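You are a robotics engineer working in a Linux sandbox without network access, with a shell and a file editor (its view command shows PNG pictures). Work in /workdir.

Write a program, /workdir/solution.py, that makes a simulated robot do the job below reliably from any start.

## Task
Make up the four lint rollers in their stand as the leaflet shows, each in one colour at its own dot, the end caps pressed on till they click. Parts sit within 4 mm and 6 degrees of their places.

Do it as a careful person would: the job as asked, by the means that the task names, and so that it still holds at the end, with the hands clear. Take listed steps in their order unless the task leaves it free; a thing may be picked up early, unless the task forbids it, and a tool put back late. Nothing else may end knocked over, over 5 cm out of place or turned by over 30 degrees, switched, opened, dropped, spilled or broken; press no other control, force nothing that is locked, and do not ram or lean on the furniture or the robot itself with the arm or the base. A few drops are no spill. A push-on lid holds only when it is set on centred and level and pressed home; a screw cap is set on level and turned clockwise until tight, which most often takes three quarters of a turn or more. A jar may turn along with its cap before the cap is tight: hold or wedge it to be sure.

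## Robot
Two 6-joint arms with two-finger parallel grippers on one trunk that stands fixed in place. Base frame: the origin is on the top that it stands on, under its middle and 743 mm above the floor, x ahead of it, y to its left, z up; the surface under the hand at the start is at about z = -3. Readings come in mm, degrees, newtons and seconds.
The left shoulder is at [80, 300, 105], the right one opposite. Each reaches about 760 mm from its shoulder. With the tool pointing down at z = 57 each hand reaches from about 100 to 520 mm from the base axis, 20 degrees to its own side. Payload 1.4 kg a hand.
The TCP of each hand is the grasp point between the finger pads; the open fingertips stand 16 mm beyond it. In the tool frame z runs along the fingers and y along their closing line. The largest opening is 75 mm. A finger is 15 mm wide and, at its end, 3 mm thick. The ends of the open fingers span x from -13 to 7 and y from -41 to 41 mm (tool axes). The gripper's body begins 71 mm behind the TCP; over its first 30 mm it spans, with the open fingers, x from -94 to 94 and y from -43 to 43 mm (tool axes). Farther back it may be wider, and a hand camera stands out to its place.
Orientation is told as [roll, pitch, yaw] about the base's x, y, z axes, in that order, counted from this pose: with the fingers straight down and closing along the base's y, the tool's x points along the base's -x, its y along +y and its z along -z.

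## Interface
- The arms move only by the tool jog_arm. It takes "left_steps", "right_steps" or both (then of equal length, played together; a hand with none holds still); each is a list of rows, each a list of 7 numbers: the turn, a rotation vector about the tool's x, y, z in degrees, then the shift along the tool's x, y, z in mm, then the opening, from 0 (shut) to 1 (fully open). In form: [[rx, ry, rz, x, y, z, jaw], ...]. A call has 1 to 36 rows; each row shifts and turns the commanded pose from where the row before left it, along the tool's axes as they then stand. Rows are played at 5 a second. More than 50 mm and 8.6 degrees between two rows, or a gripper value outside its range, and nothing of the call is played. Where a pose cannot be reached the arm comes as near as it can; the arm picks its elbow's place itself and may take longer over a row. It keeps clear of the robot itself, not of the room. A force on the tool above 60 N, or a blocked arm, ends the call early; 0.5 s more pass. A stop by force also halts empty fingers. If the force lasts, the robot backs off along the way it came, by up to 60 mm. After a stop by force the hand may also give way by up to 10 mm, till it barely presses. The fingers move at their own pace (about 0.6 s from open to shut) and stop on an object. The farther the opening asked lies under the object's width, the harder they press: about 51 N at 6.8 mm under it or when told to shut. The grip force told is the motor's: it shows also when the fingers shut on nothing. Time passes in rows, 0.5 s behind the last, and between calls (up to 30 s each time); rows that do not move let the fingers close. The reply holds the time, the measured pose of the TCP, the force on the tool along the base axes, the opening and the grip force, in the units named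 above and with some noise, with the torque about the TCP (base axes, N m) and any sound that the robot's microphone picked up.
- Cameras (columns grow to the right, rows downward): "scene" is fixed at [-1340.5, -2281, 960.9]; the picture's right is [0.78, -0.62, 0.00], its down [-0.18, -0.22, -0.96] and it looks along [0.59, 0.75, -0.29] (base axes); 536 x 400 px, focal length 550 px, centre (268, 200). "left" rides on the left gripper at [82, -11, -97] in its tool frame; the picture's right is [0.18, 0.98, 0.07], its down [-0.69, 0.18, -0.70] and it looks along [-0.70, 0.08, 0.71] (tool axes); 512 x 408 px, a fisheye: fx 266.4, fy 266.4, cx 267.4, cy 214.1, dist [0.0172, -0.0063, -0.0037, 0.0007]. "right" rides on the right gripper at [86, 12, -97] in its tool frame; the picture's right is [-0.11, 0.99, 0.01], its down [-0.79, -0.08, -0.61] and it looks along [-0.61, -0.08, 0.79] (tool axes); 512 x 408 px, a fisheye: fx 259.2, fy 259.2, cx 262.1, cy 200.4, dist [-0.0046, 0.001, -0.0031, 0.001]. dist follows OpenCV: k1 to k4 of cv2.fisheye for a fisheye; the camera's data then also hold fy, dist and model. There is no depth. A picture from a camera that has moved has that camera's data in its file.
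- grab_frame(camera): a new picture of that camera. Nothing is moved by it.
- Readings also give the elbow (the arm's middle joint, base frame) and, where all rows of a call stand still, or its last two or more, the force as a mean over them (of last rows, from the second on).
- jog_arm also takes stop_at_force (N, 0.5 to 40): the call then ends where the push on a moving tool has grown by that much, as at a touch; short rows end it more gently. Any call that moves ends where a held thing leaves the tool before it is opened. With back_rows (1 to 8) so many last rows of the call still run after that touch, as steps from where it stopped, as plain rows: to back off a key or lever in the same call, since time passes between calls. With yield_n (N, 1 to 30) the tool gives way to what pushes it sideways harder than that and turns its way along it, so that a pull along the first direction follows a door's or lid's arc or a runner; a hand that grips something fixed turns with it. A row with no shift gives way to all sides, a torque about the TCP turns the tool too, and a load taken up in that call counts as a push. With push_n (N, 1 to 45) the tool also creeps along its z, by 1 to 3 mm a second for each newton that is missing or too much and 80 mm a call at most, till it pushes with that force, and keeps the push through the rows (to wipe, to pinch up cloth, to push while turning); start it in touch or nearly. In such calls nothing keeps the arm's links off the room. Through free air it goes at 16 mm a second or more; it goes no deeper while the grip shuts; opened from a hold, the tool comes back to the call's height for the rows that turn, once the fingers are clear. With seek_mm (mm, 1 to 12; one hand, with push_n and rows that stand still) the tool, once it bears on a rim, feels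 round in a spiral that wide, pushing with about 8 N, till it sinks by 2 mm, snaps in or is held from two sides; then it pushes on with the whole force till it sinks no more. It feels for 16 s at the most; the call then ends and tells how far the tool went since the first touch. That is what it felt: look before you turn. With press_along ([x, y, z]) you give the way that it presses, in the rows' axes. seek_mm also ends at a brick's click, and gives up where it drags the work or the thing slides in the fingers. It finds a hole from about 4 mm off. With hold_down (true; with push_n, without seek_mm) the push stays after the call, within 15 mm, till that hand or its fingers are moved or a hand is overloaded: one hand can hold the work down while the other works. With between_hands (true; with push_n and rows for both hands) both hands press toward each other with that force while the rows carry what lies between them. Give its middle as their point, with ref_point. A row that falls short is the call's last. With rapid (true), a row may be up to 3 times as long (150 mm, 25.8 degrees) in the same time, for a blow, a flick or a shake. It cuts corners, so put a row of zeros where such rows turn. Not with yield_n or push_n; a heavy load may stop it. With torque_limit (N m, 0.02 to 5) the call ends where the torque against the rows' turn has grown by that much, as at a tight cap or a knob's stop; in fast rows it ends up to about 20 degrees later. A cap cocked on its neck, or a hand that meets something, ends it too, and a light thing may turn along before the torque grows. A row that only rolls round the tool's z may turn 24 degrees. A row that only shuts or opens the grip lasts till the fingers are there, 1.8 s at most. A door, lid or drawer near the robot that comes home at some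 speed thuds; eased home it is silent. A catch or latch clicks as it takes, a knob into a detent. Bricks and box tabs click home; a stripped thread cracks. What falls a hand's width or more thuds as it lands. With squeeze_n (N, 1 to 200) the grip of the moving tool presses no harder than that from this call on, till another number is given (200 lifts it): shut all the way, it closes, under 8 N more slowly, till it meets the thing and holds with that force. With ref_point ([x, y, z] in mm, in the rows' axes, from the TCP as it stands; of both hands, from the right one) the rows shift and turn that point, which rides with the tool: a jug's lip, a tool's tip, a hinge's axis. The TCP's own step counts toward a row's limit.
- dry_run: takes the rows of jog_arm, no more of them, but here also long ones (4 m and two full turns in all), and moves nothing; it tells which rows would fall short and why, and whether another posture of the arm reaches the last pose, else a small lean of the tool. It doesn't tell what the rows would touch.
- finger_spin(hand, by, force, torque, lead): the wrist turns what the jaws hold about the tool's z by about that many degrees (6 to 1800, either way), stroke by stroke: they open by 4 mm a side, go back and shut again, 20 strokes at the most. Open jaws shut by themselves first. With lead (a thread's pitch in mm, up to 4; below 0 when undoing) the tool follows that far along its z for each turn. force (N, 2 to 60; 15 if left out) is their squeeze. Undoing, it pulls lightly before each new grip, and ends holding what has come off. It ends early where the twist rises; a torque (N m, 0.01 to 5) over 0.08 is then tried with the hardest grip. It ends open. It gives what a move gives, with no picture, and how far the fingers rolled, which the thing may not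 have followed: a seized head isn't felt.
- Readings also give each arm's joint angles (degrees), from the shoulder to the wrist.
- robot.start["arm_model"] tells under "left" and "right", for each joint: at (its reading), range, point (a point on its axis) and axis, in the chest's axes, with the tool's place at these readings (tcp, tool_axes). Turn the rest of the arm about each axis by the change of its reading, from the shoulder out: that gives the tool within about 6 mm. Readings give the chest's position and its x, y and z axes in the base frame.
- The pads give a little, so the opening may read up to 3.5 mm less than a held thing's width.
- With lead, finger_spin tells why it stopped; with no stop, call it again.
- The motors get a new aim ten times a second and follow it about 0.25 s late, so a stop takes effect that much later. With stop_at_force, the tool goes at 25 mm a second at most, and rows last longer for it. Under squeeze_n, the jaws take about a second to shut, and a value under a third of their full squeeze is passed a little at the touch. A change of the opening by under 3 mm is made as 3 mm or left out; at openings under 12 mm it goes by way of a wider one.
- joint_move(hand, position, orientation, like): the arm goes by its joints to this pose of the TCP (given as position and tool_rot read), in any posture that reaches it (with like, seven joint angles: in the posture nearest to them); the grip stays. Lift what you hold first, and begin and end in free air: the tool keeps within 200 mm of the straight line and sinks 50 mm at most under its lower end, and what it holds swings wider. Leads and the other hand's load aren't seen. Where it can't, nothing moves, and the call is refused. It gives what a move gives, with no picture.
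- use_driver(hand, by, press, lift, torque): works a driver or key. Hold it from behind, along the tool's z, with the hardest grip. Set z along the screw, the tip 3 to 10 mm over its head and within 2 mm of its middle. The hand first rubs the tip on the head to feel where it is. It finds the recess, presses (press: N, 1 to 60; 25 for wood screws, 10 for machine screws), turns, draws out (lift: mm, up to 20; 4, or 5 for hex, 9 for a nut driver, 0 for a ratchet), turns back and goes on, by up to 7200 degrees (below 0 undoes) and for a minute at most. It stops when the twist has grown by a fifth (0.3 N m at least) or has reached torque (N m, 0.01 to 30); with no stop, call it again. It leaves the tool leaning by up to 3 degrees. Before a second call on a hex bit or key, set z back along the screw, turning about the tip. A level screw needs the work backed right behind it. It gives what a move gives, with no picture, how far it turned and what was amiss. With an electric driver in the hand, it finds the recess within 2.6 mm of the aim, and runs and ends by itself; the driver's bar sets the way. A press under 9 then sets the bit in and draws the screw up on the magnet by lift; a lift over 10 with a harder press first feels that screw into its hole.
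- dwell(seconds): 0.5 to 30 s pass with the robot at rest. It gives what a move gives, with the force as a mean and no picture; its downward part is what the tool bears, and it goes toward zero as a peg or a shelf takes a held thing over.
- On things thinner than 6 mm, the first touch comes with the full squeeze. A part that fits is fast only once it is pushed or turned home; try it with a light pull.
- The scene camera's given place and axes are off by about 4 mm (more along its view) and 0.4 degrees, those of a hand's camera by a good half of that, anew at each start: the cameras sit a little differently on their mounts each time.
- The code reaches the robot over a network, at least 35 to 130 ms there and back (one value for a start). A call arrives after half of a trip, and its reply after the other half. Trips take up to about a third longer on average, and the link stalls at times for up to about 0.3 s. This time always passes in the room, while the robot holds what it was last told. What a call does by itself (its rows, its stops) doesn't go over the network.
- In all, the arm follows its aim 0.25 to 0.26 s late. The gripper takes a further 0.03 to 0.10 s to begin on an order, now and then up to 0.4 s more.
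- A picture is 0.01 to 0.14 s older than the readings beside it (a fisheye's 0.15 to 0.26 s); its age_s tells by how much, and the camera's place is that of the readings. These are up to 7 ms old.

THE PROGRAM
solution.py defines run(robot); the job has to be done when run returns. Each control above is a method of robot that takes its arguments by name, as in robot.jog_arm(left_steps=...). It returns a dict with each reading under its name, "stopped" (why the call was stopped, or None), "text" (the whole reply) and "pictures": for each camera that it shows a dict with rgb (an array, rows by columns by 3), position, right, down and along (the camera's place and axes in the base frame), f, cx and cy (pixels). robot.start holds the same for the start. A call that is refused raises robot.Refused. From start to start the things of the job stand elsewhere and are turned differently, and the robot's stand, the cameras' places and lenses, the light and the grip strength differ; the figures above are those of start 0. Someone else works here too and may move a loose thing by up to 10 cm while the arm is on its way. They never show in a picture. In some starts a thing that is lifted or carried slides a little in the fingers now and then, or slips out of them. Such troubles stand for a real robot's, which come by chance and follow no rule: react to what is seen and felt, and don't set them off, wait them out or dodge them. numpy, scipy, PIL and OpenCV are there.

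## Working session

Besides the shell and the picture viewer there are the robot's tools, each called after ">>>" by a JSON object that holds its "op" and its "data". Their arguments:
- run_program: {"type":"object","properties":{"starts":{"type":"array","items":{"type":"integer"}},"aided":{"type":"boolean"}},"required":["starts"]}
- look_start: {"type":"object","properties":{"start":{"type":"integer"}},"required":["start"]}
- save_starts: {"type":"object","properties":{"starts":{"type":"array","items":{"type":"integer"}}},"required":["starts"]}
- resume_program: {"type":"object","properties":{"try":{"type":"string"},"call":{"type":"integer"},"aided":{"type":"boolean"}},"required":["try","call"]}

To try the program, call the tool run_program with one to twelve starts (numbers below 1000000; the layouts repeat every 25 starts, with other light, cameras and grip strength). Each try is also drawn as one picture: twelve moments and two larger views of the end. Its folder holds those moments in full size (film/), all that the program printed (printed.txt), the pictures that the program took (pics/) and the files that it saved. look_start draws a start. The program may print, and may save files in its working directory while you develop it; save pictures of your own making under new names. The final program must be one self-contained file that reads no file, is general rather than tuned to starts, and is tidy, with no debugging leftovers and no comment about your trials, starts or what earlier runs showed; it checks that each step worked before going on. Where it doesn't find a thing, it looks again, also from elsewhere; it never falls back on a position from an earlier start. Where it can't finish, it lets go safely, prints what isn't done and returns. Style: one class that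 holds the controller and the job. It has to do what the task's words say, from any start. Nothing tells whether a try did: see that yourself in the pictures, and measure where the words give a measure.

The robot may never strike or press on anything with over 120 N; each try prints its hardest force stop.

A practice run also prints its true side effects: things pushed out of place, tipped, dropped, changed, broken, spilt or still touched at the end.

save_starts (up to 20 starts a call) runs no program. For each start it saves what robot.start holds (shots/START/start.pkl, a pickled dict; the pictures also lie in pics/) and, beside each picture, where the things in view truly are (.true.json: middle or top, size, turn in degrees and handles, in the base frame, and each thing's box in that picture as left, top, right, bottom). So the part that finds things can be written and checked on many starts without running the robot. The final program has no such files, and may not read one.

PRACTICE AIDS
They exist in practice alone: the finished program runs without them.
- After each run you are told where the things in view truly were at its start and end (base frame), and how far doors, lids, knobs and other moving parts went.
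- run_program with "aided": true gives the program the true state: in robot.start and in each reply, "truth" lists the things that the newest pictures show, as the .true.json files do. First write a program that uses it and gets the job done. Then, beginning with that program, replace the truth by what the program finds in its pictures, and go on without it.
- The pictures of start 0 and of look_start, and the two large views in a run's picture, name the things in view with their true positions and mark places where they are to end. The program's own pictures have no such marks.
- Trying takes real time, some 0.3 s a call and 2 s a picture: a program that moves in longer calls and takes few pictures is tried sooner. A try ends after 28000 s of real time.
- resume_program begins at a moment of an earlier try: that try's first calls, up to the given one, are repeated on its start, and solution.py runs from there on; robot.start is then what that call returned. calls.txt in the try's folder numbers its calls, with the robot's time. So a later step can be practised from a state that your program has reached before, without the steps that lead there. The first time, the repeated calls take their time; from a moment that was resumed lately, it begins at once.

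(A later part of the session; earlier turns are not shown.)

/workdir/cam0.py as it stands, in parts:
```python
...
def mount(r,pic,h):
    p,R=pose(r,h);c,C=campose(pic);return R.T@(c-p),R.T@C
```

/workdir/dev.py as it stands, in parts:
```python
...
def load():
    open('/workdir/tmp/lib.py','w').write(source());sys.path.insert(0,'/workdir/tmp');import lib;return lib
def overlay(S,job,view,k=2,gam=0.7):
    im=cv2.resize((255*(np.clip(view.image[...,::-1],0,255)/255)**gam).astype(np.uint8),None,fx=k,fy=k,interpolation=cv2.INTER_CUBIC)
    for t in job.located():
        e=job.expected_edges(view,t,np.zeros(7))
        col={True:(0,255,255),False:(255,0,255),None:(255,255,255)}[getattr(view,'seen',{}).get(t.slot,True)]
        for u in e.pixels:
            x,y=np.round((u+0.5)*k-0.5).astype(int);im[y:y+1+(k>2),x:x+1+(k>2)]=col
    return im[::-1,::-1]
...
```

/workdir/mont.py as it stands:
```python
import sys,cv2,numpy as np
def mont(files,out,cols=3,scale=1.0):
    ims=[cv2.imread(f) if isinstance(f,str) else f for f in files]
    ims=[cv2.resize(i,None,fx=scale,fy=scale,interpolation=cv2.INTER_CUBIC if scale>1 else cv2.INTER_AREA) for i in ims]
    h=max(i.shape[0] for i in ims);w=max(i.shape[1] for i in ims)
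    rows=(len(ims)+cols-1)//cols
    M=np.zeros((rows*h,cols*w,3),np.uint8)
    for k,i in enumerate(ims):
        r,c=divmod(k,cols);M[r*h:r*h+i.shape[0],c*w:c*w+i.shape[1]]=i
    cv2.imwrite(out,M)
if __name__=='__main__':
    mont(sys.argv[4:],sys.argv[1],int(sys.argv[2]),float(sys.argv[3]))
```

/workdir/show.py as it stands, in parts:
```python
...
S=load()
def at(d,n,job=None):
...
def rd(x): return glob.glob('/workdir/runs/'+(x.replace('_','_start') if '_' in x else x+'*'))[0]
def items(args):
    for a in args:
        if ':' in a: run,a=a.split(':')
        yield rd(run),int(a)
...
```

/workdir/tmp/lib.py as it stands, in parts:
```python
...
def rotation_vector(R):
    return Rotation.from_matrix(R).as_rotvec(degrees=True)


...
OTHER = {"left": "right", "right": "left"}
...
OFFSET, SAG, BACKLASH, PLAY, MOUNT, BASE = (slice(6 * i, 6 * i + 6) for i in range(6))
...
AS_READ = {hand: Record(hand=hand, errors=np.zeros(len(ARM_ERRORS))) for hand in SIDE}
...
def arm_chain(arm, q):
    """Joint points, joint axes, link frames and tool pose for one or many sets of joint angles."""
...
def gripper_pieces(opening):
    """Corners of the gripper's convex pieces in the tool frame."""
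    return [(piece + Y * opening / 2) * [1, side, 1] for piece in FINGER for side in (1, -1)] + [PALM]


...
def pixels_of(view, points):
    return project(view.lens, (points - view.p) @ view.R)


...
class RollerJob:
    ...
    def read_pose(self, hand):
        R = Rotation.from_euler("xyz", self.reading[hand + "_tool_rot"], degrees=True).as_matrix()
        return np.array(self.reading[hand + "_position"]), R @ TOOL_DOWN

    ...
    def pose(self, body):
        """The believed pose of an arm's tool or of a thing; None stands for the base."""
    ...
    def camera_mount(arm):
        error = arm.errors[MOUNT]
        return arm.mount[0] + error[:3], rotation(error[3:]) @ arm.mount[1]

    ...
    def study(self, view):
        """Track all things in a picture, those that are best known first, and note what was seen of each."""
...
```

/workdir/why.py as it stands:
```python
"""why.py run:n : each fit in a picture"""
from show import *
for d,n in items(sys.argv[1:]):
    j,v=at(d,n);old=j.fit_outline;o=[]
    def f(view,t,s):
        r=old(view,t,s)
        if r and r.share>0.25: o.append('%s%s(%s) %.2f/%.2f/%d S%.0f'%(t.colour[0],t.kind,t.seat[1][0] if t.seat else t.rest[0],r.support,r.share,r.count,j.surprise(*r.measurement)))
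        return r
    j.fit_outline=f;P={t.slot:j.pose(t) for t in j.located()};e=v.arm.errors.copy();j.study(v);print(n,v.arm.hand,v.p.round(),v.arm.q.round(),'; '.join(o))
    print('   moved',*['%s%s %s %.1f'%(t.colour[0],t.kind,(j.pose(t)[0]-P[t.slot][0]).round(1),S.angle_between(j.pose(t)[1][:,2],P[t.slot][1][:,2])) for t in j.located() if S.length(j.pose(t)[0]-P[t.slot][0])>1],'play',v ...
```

```bash
cd /workdir && cat > t64.py <<'E'
"""t64.py run n0 n1 [hand]: camera pose residual of each picture with a free mount"""
from show import *
d=rd(sys.argv[1])
for f in sorted(glob.glob(d+'/v*.pkl')):
    n=int(f[-8:-4])
    if not int(sys.argv[2])<=n<=int(sys.argv[3]): continue
    j,v=at(d,n);a=v.arm
    if len(sys.argv)>4 and a.hand!=sys.argv[4]: continue
    if a.held: a.held.rest=None
    s=slice(a.slot+S.MOUNT.start,a.slot+S.MOUNT.stop);j.covariance[s,s]+=np.diag(np.square([4,4,4,1,1,1]))
    p0,R0=v.p,v.R;j.study(v);print(n,a.hand[0],a.q.round(),p0.round(),'cam',(v.p-p0).round(1),S.rotation_vector(v.R@R0.T).round(1),sum(x is True for x in v.seen.values()))
E
OMP_NUM_THREADS=1 timeout 500 python t64.py 028_14 160 360 right
```

```text
165 r [-33. -23.  24.  74. -16. -52.] [ 118. -417.  222.] cam [-0.8  0.5 -0.3] [-0.1 -0.2 -0. ] 7
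170 r [-25.  38. -25.  79.   3. -31.] [ 316. -491.  179.] cam [-1.8  0.4 -1.4] [-0.  -0.6 -0.2] 3
173 r [-25.  37. -15.  69.   2. -32.] [ 314. -490.  141.] cam [-1.9  1.2  0.4] [-0.7 -0.  -0.2] 3
179 r [-25.  36. -22.  76.   2. -32.] [ 314. -490.  175.] cam [-1.4  1.5 -0.9] [-0.4 -0.5 -0.2] 2
184 r [ 75. -34.  64. -25.  40.   8.] [156. -75. 110.] cam [-5.6  0.  -7.2] [ 0.6 -1.9 -0.3] 2
187 r [ 75. -33.  66. -27.  39.   8.] [156. -76. 100.] cam [-2.3 -0.4 -1. ] [ 0.3 -0.3 -0. ] 2
196 r [ 76. -32.  69. -34.  41.   5.] [158. -76.  93.] cam [-1.5  0.1 -0.1] [ 0.1 -0.1 -0.1] 2
198 r [ 76. -32.  69. -34.  41.   5.] [158. -76.  93.] cam [5.2 3.9 4.8] [-0.   1.2 -0.9] 2
207 r [ 76. -29.  73. -42.  41.   5.] [158. -77.  75.] cam [-0.5  0.6 -1.1] [ 0.  -0.2  0.1] 5
214 r [ 88. -39.  80. -37.  54.   8.] [ 117. -102.   57.] cam [ 0.7 -0.7  0. ] [ 0.  -0.1 -0. ] 9
224 r [ 56. -45.  70.  -4.  -2.   1.] [ 146. -158.   71.] cam [ 0.  -0.3  0.4] [ 0.2 -0.1  0.1] 12
228 r [ 56. -31.  69. -17.  -1.   1.] [ 164. -132.   55.] cam [ 0.9 -0.2  0.1] [ 0.1 -0.2  0.1] 11
233 r [ 56. -31.  60.  -8.  -2.   1.] [ 173. -120.   95.] cam [ 0.3 -0.6 -0.6] [ 0.2 -0.2  0.1] 9
240 r [ 67. -45.  57.  36.  57.  47.] [ 132. -167.  100.] cam [ 0.  -0.2 -0.9] [-0.1 -0.6  0.2] 8
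243 r [ 66. -45.  59.  34.  56.  47.] [ 132. -167.   91.] cam [-1.1  0.8 -0.5] [-0.2  0.1 -0.2] 8
250 r [ 67. -44.  64.  29.  57.  48.] [ 133. -166.   69.] cam [-0.3  0.2 -0. ] [-0.1 -0.1 -0. ] 10
257 r [ 87. -35.  56.  62.  64.  86.] [  88. -164.   73.] cam [-4.2  0.4 -0. ] [-0.1  0.2  0.2] 13
263 r [-19.  33. -13.  81.   6. -26.] [ 297. -442.  186.] cam [1.1 1.3 1.4] [-0.5 -0.1  0.1] 4
266 r [-20.  32.  -4.  72.   6. -27.] [ 285. -443.  152.] cam [ 0.3  0.1 -0. ] [ 0.   0.1 -0.1] 3
271 r [-20.  30.  -7.  78.   6. -28.] [ 280. -444.  184.] cam [ 0.6  0.8 -0.9] [-0.1 -0.1 -0. ] 4
276 r [ 64. -34.  67. -20.  17.   6.] [ 161. -104.   78.] cam [ 0.7 -0.5  0.2] [ 0.1 -0.1  0.1] 9
279 r [ 64. -32.  70. -25.  16.   6.] [ 162. -102.   69.] cam [-0.3  0.3 -1.1] [ 0.1 -0.2 -0. ] 9
286 r [ 64. -28.  74. -34.  17.   6.] [ 163. -101.   47.] cam [-0.  -0.6 -0.2] [-0.1  0.   0.3] 9
293 r [ 71. -48.  79. -19.  24.   8.] [ 129. -135.   49.] cam [ 0.9 -0.9  0.3] [ 0.1 -0.2  0.1] 12
301 r [ -5.  24.  -1.  78.   2. -11.] [ 282. -338.  188.] cam [0.9 0.  0.2] [ 0.  -0.1 -0.1] 4
304 r [ -5.  25.   7.  70.   2. -12.] [ 275. -339.  154.] cam [2.2 0.2 0.8] [ 0.   0.9 -0.3] 4
309 r [ -5.  22.   3.  77.   2. -12.] [ 270. -339.  186.] cam [ 0.1  0.1 -0.8] [-0.1 -0.2 -0. ] 6
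313 r [ 76. -38.  63.   5.  58.  32.] [ 137. -117.   83.] cam [ 0.4 -0.1  0.3] [ 0.1 -0.   0.1] 11
316 r [ 77. -37.  65.   3.  59.  32.] [ 136. -118.   73.] cam [ 0.4 -0.1 -0.3] [-0. -0. -0.] 11
321 r [ 78. -34.  71.  -7.  60.  31.] [ 137. -118.   49.] cam [-0.2 -0.2  0. ] [ 0.  -0.1  0. ] 10
328 r [ 95. -32.  65.  25.  72.  62.] [  89. -126.   42.] cam [-7.   0.9  1.7] [0.1 0.3 0.6] 13
344 r [ 64.  41. -22.  29.  14.  20.] [250. 117.  79.] cam [1.5 0.3 0.2] [-0.2 -0.1 -0. ] 4
348 r [ 62.  48. -28.  28.  14.  19.] [269. 134.  53.] cam [ 0.1 -0.1  0.4] [-0.1  0.   0. ] 4
354 r [ 62.  50. -39.  37.  13.  19.] [273. 138.  91.] cam [ 1.2  0.6 -1.4] [-0.  -0.5 -0.1] 2
358 r [ 30. -30.  11.  65.  -1.  -0.] [ 146. -238.  281.] cam [-1.6 -5.8  1.6] [-0.2  0.5 -0.3] 5
```

```bash
cd /workdir && cat > t65.py <<'E'
from show import *
for d,n in items(sys.argv[1:]):
    st,h,pic=pickle.load(open(d+'/v%04d.pkl'%n,'rb'));j,v=at(d,n);a=v.arm;p,R=j.read_pose(h)
    print(n,np.array(pic['position'])-(p+R@a.mount[0]),pic.get('age_s'),'chest',j.reading['chest position'],j.reading['chest axes'],'elbow',j.reading[h+'_elbow'],S.arm_chain(S.AS_READ[h],a.q).points[2])
    print('   belief-read',j.pose(a)[0]-p,S.rotation_vector(j.pose(a)[1]@R.T),a.errors.reshape(6,6))
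E
OMP_NUM_THREADS=1 python t65.py 028_14:321 328 257
```

```text
321 [-0.49 -0.29 -0.08] 0.214 chest [-0.1, 0.0, 105.0] [[1.0, 0.0, 0.0], [0.0, 1.0, 0.0], [0.0, 0.0, 1.0]] elbow [33.2, -425.8, 323.0] [  32.99 -425.22  323.54]
   belief-read [  5.32 -14.35  -9.1 ] [-4.38 -0.06 -2.02] [[-1.77  0.28  0.07  2.99  0.58 -0.13]
 [ 0.    0.05  0.04  0.35  0.33  0.33]
 [ 0.14  0.06  0.02  0.11  0.11  0.09]
 [-0.02  0.01 -0.   -0.03 -0.01 -0.01]
 [-0.09  0.34  2.24  0.06 -0.25  0.07]
 [ 0.7   0.71 -0.6  -0.19 -0.71  0.  ]]
328 [-0.17  0.18 -0.08] 0.215 chest [-0.1, 0.0, 105.0] [[1.0, 0.0, 0.0], [0.0, 1.0, 0.0], [0.0, 0.0, 1.0]] elbow [70.1, -420.1, 328.0] [  70.23 -420.69  328.12]
   belief-read [  8.44 -14.45  -5.12] [-4.39 -1.33 -2.05] [[-1.77  0.29  0.08  2.99  0.58 -0.13]
 [ 0.    0.05  0.04  0.35  0.32  0.33]
 [ 0.15  0.06  0.02  0.11  0.11  0.1 ]
 [ 0.   -0.   -0.   -0.    0.   -0.  ]
 [-0.09  0.33  2.23  0.06 -0.26  0.07]
 [ 0.67  0.72 -0.59 -0.19 -0.71  0.  ]]
257 [-0.    0.01 -0.11] 0.235 chest [-0.1, 0.0, 105.0] [[1.0, 0.0, 0.0], [0.0, 1.0, 0.0], [0.0, 0.0, 1.0]] elbow [53.0, -431.2, 321.0] [  52.72 -431.23  321.25]
   belief-read [  5.12 -15.72  -0.98] [-3.96 -0.94 -1.95] [[-1.8   0.23  0.13  2.97  0.64 -0.05]
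 [ 0.    0.05  0.04  0.39  0.11  0.32]
 [ 0.14  0.06  0.02  0.1   0.1   0.09]
 [ 0.    0.   -0.    0.    0.   -0.  ]
 [-0.16  0.4   2.26  0.04 -0.21 -0.04]
 [ 0.77  0.88 -0.73 -0.12 -0.72  0.  ]]
```

```bash
cd /workdir && cat > t66.py <<'E'
from show import *
from scipy.spatial import ConvexHull
ims=[];k=2.4
for d,n in items(sys.argv[1:]):
    j,v=at(d,n);a=v.arm;s=slice(a.slot+S.MOUNT.start,a.slot+S.MOUNT.stop);j.covariance[s,s]+=np.diag(np.square([4,4,4,1,1,1]));j.study(v)
    im=overlay(S,j,v,k)[::-1,::-1].copy();o=j.arms[S.OTHER[a.hand]];p,R=j.pose(o)
    for c in S.gripper_pieces(o.opening)+[j.camera_mount(o)[0][None]]:
        for u in S.pixels_of(v,p+c@R.T): cv2.circle(im,tuple(np.round((u+.5)*k).astype(int)),2,(0,0,255),-1)
    ims.append(im[::-1,::-1][200:])
mont(ims,'tmp/a.png',1,1)
E
OMP_NUM_THREADS=1 python t66.py 028_14:327 328
```

```text
(no output)
```

View /workdir/tmp/a.png

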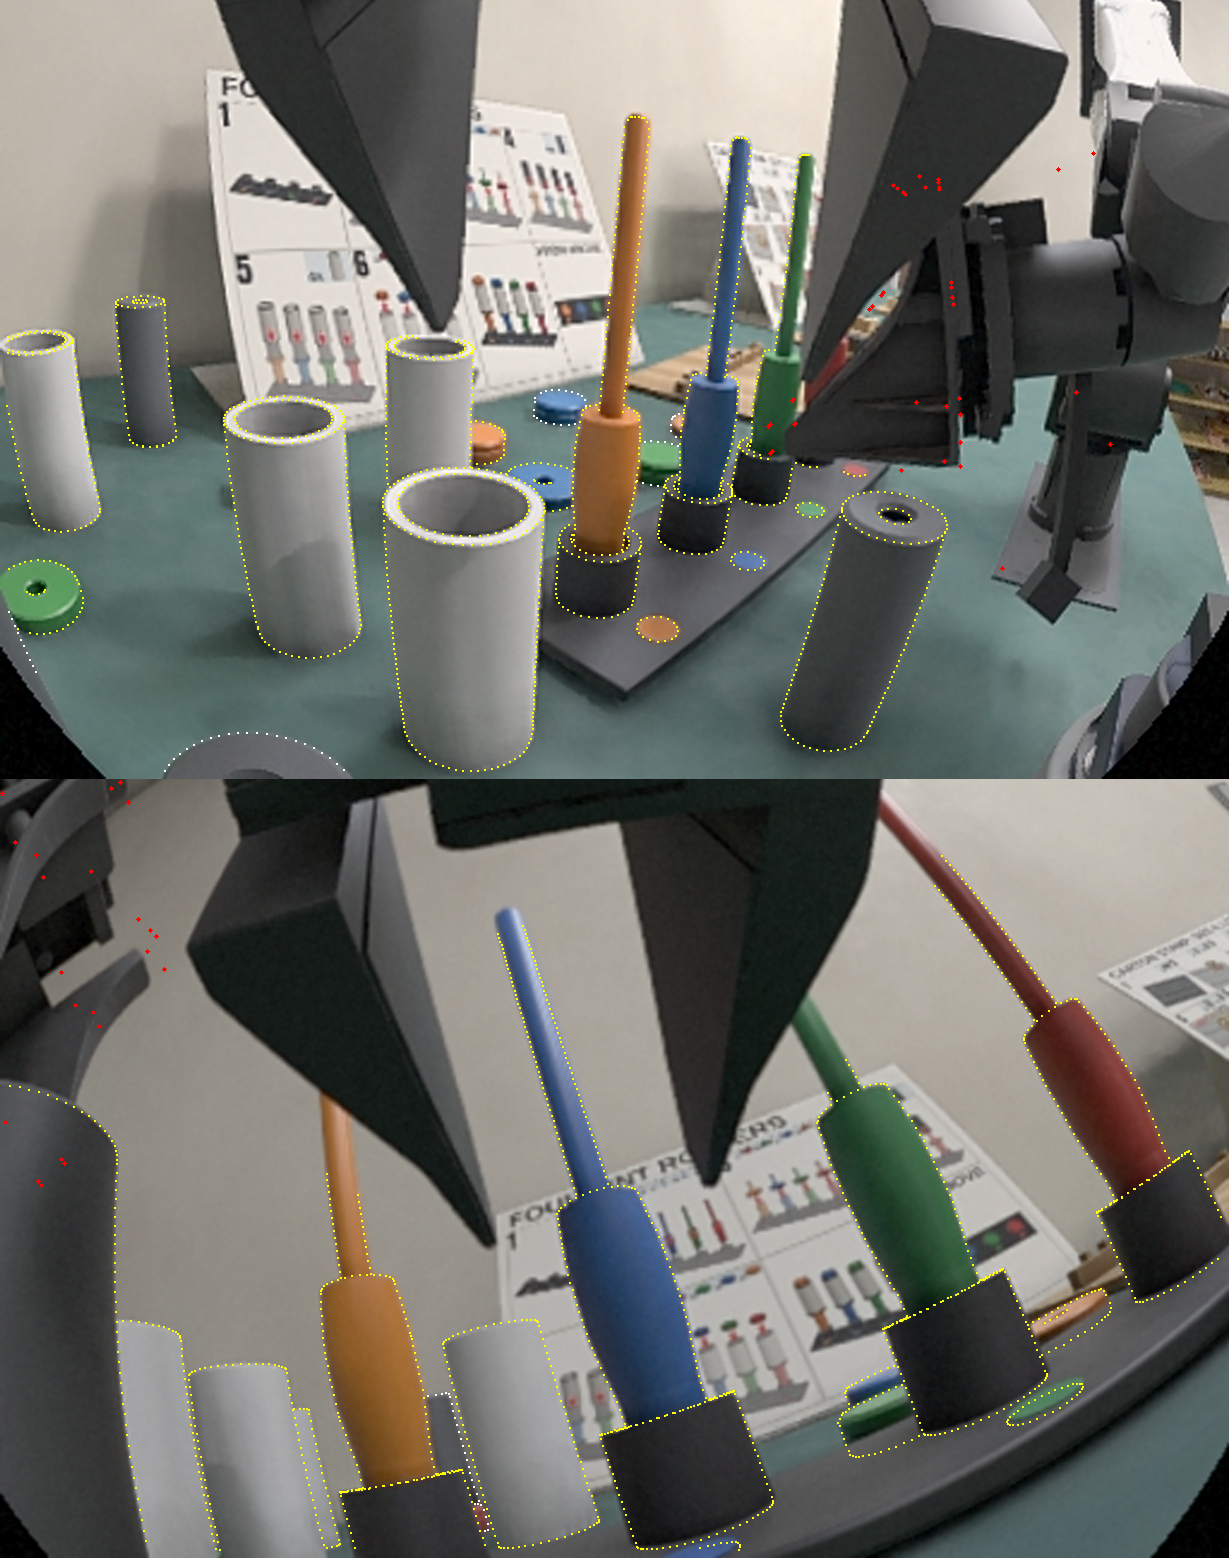

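```bash
cd /workdir && cat > t67.py <<'E'
"""camera pose residuals in extreme postures over many runs"""
from show import *
out=[]
for d in sorted(glob.glob('/workdir/runs/02[468]_*'))[int(sys.argv[1])::2]:
  last=None
  for f in sorted(glob.glob(d+'/v*.pkl')):
    n=int(f[-8:-4]);st,h,pic=pickle.load(open(f,'rb'));q=st['arms'][h].q
    if not (abs(q[4])>58 or abs(q[0])>88 or abs(q[5])>85): continue
    if last is not None and np.abs(q-last).max()<4: continue
    last=q
    j,v=at(d,n);a=v.arm
    if a.held: a.held.rest=None
    s=slice(a.slot+S.MOUNT.start,a.slot+S.MOUNT.stop);j.covariance[s,s]+=np.diag(np.square([4,4,4,1,1,1]))
    p0,R0=v.p,v.R;j.study(v);k=sum(x is True for x in v.seen.values())
    if k>=5: out.append((d[-11:],n,a.hand[0],a.q,v.p-p0,S.rotation_vector(v.R@R0.T),k))
pickle.dump(out,open('tmp/res%s.pkl'%sys.argv[1],'wb'))
E
export OMP_NUM_THREADS=1; (timeout 550 python t67.py 0 &  timeout 550 python t67.py 1; wait); python - <<'E'
import pickle,numpy as np
np.set_printoptions(precision=1,suppress=True,linewidth=200)
o=pickle.load(open('/workdir/tmp/res0.pkl','rb'))+pickle.load(open('/workdir/tmp/res1.pkl','rb'))
print(len(o),np.percentile([np.linalg.norm(x[4]) for x in o],[50,75,90,97]))
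for x in sorted(o,key=lambda x:-np.linalg.norm(x[4]))[:22]: print(x[0],x[1],x[2],x[3].round(),x[4],x[5],x[6])
E
```

```text
215 [1.3 2.1 3.5 4.7]
/024_start0 1274 r [112. -18.   6.  73.  55.  53.] [-4.2 -1.6 -5.7] [-0.2 -1.1  0.4] 9
028_start14 328 r [ 95. -32.  65.  25.  72.  62.] [-7.   0.9  1.7] [0.1 0.3 0.6] 13
026_start13 184 l [-105.  -26.   28.   71.  -29.  -63.] [ 0.3  1.2 -7.1] [ 0.2 -1.1 -0.1] 9
026_start13 989 r [100. -62.  32.  71.  27.  20.] [-5.1  0.   0.8] [0.7 0.6 0.3] 16
028_start15 98 r [ 93. -35.  66. -15.  58.  18.] [-3.9 -1.2  2.7] [-0.2  0.2  0.3] 8
/024_start0 872 r [121. -48.  48.  61.  32.  43.] [-1.  -2.2 -4.1] [-0.5 -1.   0.2] 11
028_start16 682 l [-100.  -36.    3.   75.   -5.   -5.] [-3.5 -2.2  2.3] [ 0.3 -0.1  0.6] 8
/024_start0 680 r [93. 21. -1. 41. 42. 52.] [-0.2 -0.1 -4.7] [-0.3 -0.4  0. ] 11
026_start12 235 l [-100.  -17.   21.   79.  -36.  -83.] [ 1.6  1.5 -4. ] [ 1.  -0.7  0.4] 13
/026_start7 949 l [-112.  -33.   24.   65.  -55.  -53.] [ 1.2 -0.6 -4.3] [-0.4 -0.6  0.1] 5
028_start14 257 r [ 87. -35.  56.  62.  64.  86.] [-4.2  0.4 -0. ] [-0.1  0.2  0.2] 13
/028_start1 425 r [ 91. -39.  55.  28.  22.  25.] [-3.8  0.6 -1.4] [ 1.1  0.  -0.3] 6
/026_start9 540 l [-94. -25.  29.  81. -24. -61.] [ 3.4 -0.9 -1.8] [0.4 0.2 0. ] 11
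026_start13 1099 r [115. -32.   5.  76.  40.  36.] [ 1.3 -2.5 -2.7] [-0.2 -0.3  0.5] 13
028_start15 1790 r [107. -23.  15.  72.  19.  39.] [-1.7 -0.9 -3.4] [-0.1 -0.8  0.2] 11
028_start15 214 r [ 93. -37.  63.  -9.  58.  19.] [-3.1 -1.7  1.6] [-0.3  0.2  0.5] 6
026_start10 116 r [ 90.  -6.  76. -71.  64.   3.] [ 1.1  1.3 -3.4] [ 0.2 -0.6  0. ] 8
/028_start1 997 l [-102.  -26.    2.   73.  -33.  -34.] [ 0.   0.7 -3.7] [-0.3 -0.6 -0.1] 14
/024_start5 164 l [-96. -14.  20.  64. -36. -61.] [-0.6 -0.4 -3.7] [ 0.7 -0.6  0. ] 13
/026_start9 470 r [120. -28.  24.  78.  11.  33.] [ 0.2 -1.8 -3.2] [-0.6 -0.5  0.4] 5
026_start11 1034 l [-94. -15.   7.  43. -33. -22.] [ 0.6  1.  -3.5] [-0.2 -0.3 -0.2] 12
026_start11 468 r [ 89. -30.  63.  50.  75.  79.] [ 2.9  1.8 -1.2] [-0.3  0.5 -0.1] 11
```

```bash
cd /workdir && sed -i 's/ims.append(im\[::-1,::-1\]\[200:\])/ims.append(im[::-1,::-1][300:860,560:])/; s/mont(ims,.tmp\/a.png.,1,1)/mont(ims,"tmp\/a.png",2,1)/' t66.py && OMP_NUM_THREADS=1 python t66.py 028_14:322 327
```

```text
(no output)
```

View /workdir/tmp/a.png

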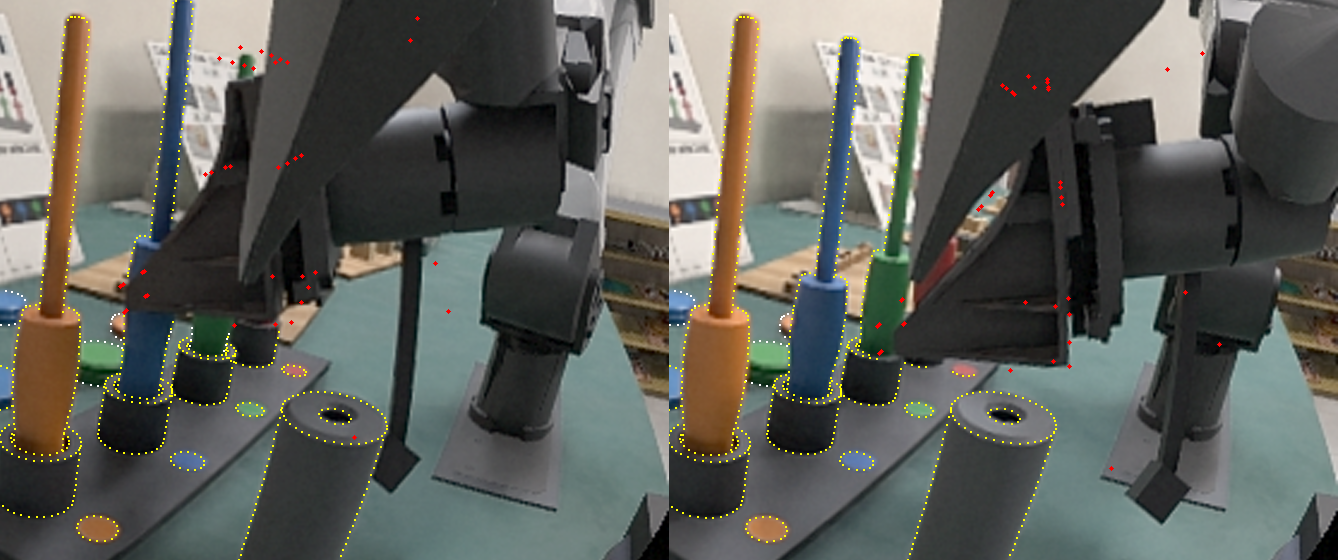

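```bash
cd /workdir && for d in runs/02[2468]_*; do grep -n -B7 -i -E "left the tool|slipped|leaves the" $d/log.txt | grep -E "MOVE|jaws|!!|SETBACK" | sed "s#^#${d:5} #" | cut -c1-190; done | head -40
```

```text
022_start2 45-119 MOVE t=135 real=140 bhandle right ('handle', 'blue') merit 3.3 lean 80 h 115 slide 0 [ 240. -346.   24.] [ 67. -29.  71. -28.  47.  11.]
022_start2 51-131  jaws [ 0 35] 9.5 32.7
022_start2 52:132   !! jog_arm stopped in row 8 (right hand): the held thing left the tool; the commanded pose is now the measured one
022_start2 53:133 SETBACK stopped in row 8 (right hand): the held thing left the tool; the commanded pose is now the measured one ['carry_out', 'carry_out', 'pick_up', 'glide', 'glide', 'dri
024_start5 172-258  jaws [ 0 35] 24.4 32.8
024_start5 175:262   !! jog_arm stopped in row 14 (right hand): the held thing left the tool; the commanded pose is now the measured one
024_start5 176:263 SETBACK stopped in row 14 (right hand): the held thing left the tool; the commanded pose is now the measured one ['carry_out', 'carry_out', 'set_down', 'travel', 'drive', 
024_start5 204-309  jaws [ 0 35] 24.4 33.5
024_start5 207:315   !! jog_arm heard: thud stopped in row 7 (right hand): the held thing left the tool; the commanded pose is now the measured one
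024_start5 208:316 SETBACK stopped in row 7 (right hand): the held thing left the tool; the commanded pose is now the measured one ['carry_out', 'carry_out', 'set_down', 'travel', 'drive', '
026_start13 621-752 MOVE t=976 real=1231 grefill1 right ('refill', 'red') merit 3.9 lean 42 h 72 slide 0 [182. 206.  -2.] [ 75. -14.  21.  44. -16. -18.]
026_start13 627-764  jaws [ 0 18] 45.8 14.7
026_start13 628:765   !! jog_arm stopped in row 8 (right hand): the held thing left the tool; the commanded pose is now the measured one
026_start13 629:766 SETBACK stopped in row 8 (right hand): the held thing left the tool; the commanded pose is now the measured one ['carry_out', 'carry_out', 'pick_up', 'glide', 'glide', 'd
028_start15 711-816  jaws [ 0 18] 44.5 15.3
028_start15 714:820   !! jog_arm stopped in row 6 (left hand): the held thing left the tool; the commanded pose is now the measured one
028_start15 715:822 SETBACK stopped in row 6 (left hand): the held thing left the tool; the commanded pose is now the measured one ['carry_out', 'carry_out', 'set_down', 'travel', 'drive', '
028_start15 1017-1163  jaws [ 0 30] 39.0 28.8
028_start15 1020:1167   !! jog_arm stopped in row 8 (right hand): the held thing left the tool; the commanded pose is now the measured one
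028_start15 1021:1169 SETBACK stopped in row 8 (right hand): the held thing left the tool; the commanded pose is now the measured one ['carry_out', 'carry_out', 'set_down', 'travel', 'drive'
028_start16 540-697 MOVE t=963 real=1339 grefill0 left ('refill', 'blue') merit 4.2 lean 42 h 71 slide 0 [569. 200.  -8.] [-73.   3.   8.  37.  -4.  -6.]
028_start16 545-706  jaws [ 0 18] 44.8 15.4
028_start16 546:707   !! jog_arm stopped in row 8 (left hand): the held thing left the tool; the commanded pose is now the measured one
028_start16 547:709 SETBACK stopped in row 8 (left hand): the held thing left the tool; the commanded pose is now the measured one ['carry_out', 'carry_out', 'pick_up', 'glide', 'glide', 'dr
```

```bash
cd /workdir && grep -n "does not sit" runs/028_start9/log.txt | cut -c1-80; awk '$1>=995 && $1<=1075' runs/028_start9/log.txt | grep -v "glide" | cut -c1-140 | uniq | head -70
```

```text
920:1106 SETBACK the green cap does not sit in its seat ['carry_out', 'carry_out
996     over mouth 2.3 [-1.67  0.41]
998     over mouth 1.9 [-0.81 -0.37]
999     over mouth -11.0 [-0.92 -0.1 ]
1000   look left seen 12 missed ('| held', True) [37.12 -0.47 42.31] [-0.67  0.01 -0.74]
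1001   look right seen 8 missed ('| held', True) [37.05 -0.45 42.34] [-0.67  0.01 -0.74]
1001     over mouth -10.6 [0.11 0.2 ]
1005  jaws [61.42] 61.8 0.1
1008   look left seen 12 missed
1009   look right seen 7 missed
1009     over mouth -94.3 [0.25 0.39]
1009  placed 0.05669354089298341 [ 0.25  0.39 -0.  ] tilt 0.1
1009 MOVE t=1331 real=1858 gcap left ('cap', 'green') merit 2.3 lean 45 h 19 slide 0 [ 385. -201.   -1.] [-61.  19. -21.  46.   1.  -0.]
1017   look left seen 5 missed
1022   look left seen 3 missed
1024  jaws [ 0 30] 39.6 26.2
1027   look left seen 3 missed ('| held', True) [ 9.12  0.1  18.98] [-0.71 -0.   -0.71]
1031   look left seen 5 missed gcap ('| held', False) [ 9.13  0.1  18.97] [-0.71 -0.   -0.71]
1033   look left seen 5 missed gcap ('| held', False) [ 9.13  0.1  18.97] [-0.71 -0.   -0.71]
1035   look left seen 5 missed ('| held', True) [ 7.66 -0.11 22.42] [-0.72  0.02 -0.69]
1038   look left seen 4 missed gcap ('| held', False) [ 7.66 -0.11 22.43] [-0.72  0.02 -0.69]
1039   look right seen 17 missed ('| held', True) [ 9.21 -0.48 19.97] [-0.72  0.02 -0.7 ]
1041     over mouth 6.5 [ 1.14 -0.58]
1043     over mouth 7.5 [1.67 0.7 ]
1045     over mouth 5.7 [0.03 0.59]
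1046     over mouth -1.4 [ 0.54 -0.13]
1049   look left seen 6 missed gcap ('| held', False) [ 9.23 -0.48 19.96] [-0.72  0.02 -0.7 ]
1051   look left seen 5 missed gcap ('| held', False) [ 9.23 -0.48 19.96] [-0.72  0.02 -0.7 ]
1053   look left seen 6 missed gcap ('| held', False) [ 9.24 -0.48 19.95] [-0.72  0.02 -0.7 ]
1057   look left seen 7 missed ('| held', True) [ 8.31 -0.05 22.28] [-0.73  0.01 -0.68]
1058   look right seen 16 missed ('| held', None) [ 8.31 -0.05 22.27] [-0.73  0.01 -0.68]
1060     over mouth 6.7 [0.43 0.58]
1061     over mouth -0.6 [0.73 0.52]
1064   look left seen 6 missed gcap ('| held', False) [ 8.31 -0.05 22.28] [-0.73  0.01 -0.68]
1066   look left seen 7 missed ('| held', True) [10.32 -0.26 19.35] [-0.96  0.07 -0.29]
1068   look left seen 7 missed ('| held', True) [10.31 -0.21 19.33] [-0.96  0.07 -0.29]
1069   look right seen 16 missed ('| held', None) [10.31 -0.21 19.33] [-0.96  0.07 -0.29]
1071     over mouth 2.2 [-2.3  -0.95]
1073     over mouth 2.7 [0.95 0.99]
1075     over mouth 4.6 [1.54 0.19]
```

```bash
cd /workdir && cat zoom.py; OMP_NUM_THREADS=1 python zoom.py 028_9:1027 1031 1035 1039 1049 1066 1069 1106; OMP_NUM_THREADS=1 python why.py 028_9:1031 1035 | cut -c1-400
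```

```text
"""zoom.py run:n ... : close-up round the foot of the held thing (or env T=kind,colour)"""
from show import *
ims=[];W=int(os.environ.get('W',50));k=int(os.environ.get('K',5))
for d,n in items(sys.argv[1:]):
    j,v=at(d,n);j.study(v);t=j.part(*os.environ['T'].split(',')) if 'T' in os.environ else [a.held for a in j.arms.values() if a.held][0]
    u=S.pixels_of(v,j.pose(t)[0]+S.Z*float(os.environ.get('UP',0)));im=np.pad(overlay(S,j,v,k)[::-1,::-1],((W*k,W*k),(W*k,W*k),(0,0)));x,y=(np.clip(u,0,[511,407])*k).astype(int)
    im=im[y:y+2*W*k,x:x+2*W*k][::-1,::-1].copy();cv2.putText(im,str(n),(5,20),0,0.7,(0,0,255),2);ims.append(im)
mont(ims,'tmp/a.png',min(len(ims),int(os.environ.get('C',3))),1)
1031 left [218. -31. 264.] [-57.  21. -31.  60.   5.   5.] grefill(g) 0.97/0.77/210 S6; grefill(r) 0.90/0.76/145 S5; grefill(b) 0.84/0.58/164 S12; gcore(g) 0.75/0.34/50 S42; gcore(b) 0.61/0.33/50 S16; gcap(h) 0.41/0.95/79 S0; gcore(g) 0.85/0.34/60 S115; gcap(h) 0.41/0.95/80 S0
   moved play [-0.09  0.    0.01 -0.   -0.01 -0.09] off [-3.66 -0.32  0.12 -6.75 -3.67 -5.44] mount [-3.84  2.01  3.07 -0.13 -0.07 -0.05]
1035 left [218. -31. 264.] [-57.  21. -31.  60.   5.   5.] grefill(g) 0.98/0.77/214 S5; grefill(r) 0.91/0.76/148 S3; grefill(b) 0.85/0.59/168 S5; gcore(g) 0.73/0.32/47 S43; gcore(b) 0.67/0.26/43 S53; gcap(h) 0.43/0.95/80 S0; gcore(g) 0.83/0.34/58 S120; gcore(b) 0.74/0.37/67 S203; gcap(h) 0.43/0.95/80 S0
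   moved play [-0.1  -0.    0.01  0.01 -0.03 -0.12] off [-3.66 -0.32  0.11 -6.75 -3.67 -5.44] mount [-3.84  2.01  3.07 -0.13 -0.07 -0.05]Traceback (most recent call last):
  File "/workdir/zoom.py", line 5, in <module>
    j,v=at(d,n);j.study(v);t=j.part(*os.environ['T'].split(',')) if 'T' in os.environ else [a.held for a in j.arms.values() if a.held][0]
                                                                                           ~~~~~~~~~~~~~~~~~~~~~~~~~~~~~~~~~~~~~~~~~~~^^^
IndexError: list index out of range
```

View /workdir/tmp/a.png

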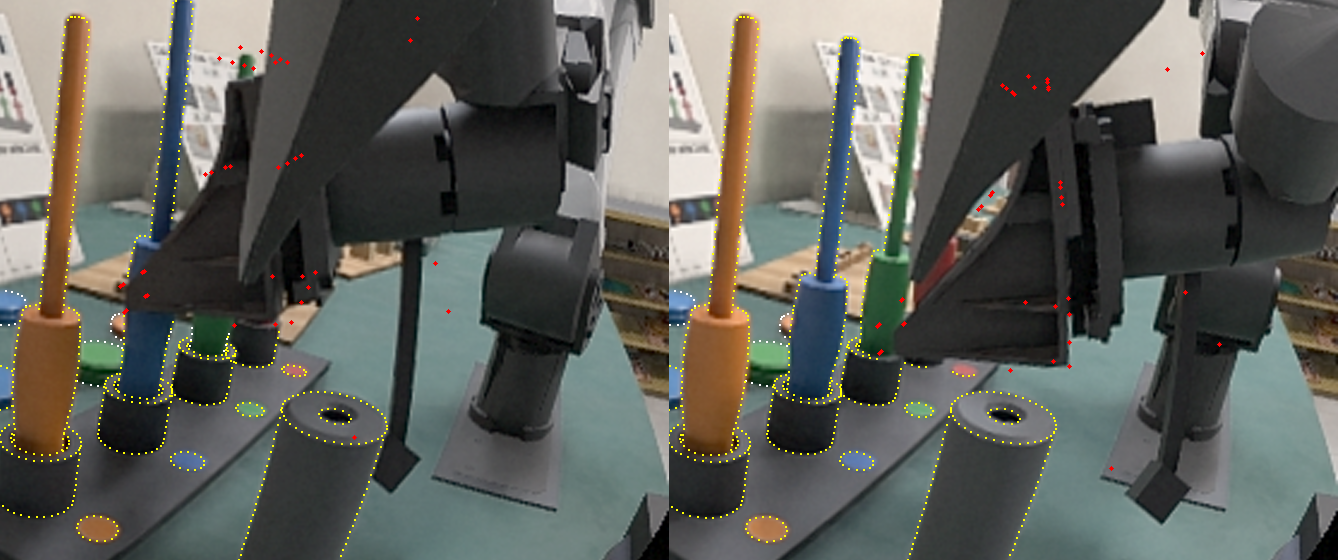

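```bash
cd /workdir && T=cap,green W=70 K=3 OMP_NUM_THREADS=1 python zoom.py 028_9:1027 1031 1039 1066 1069 1106
```

```text
(no output)
```

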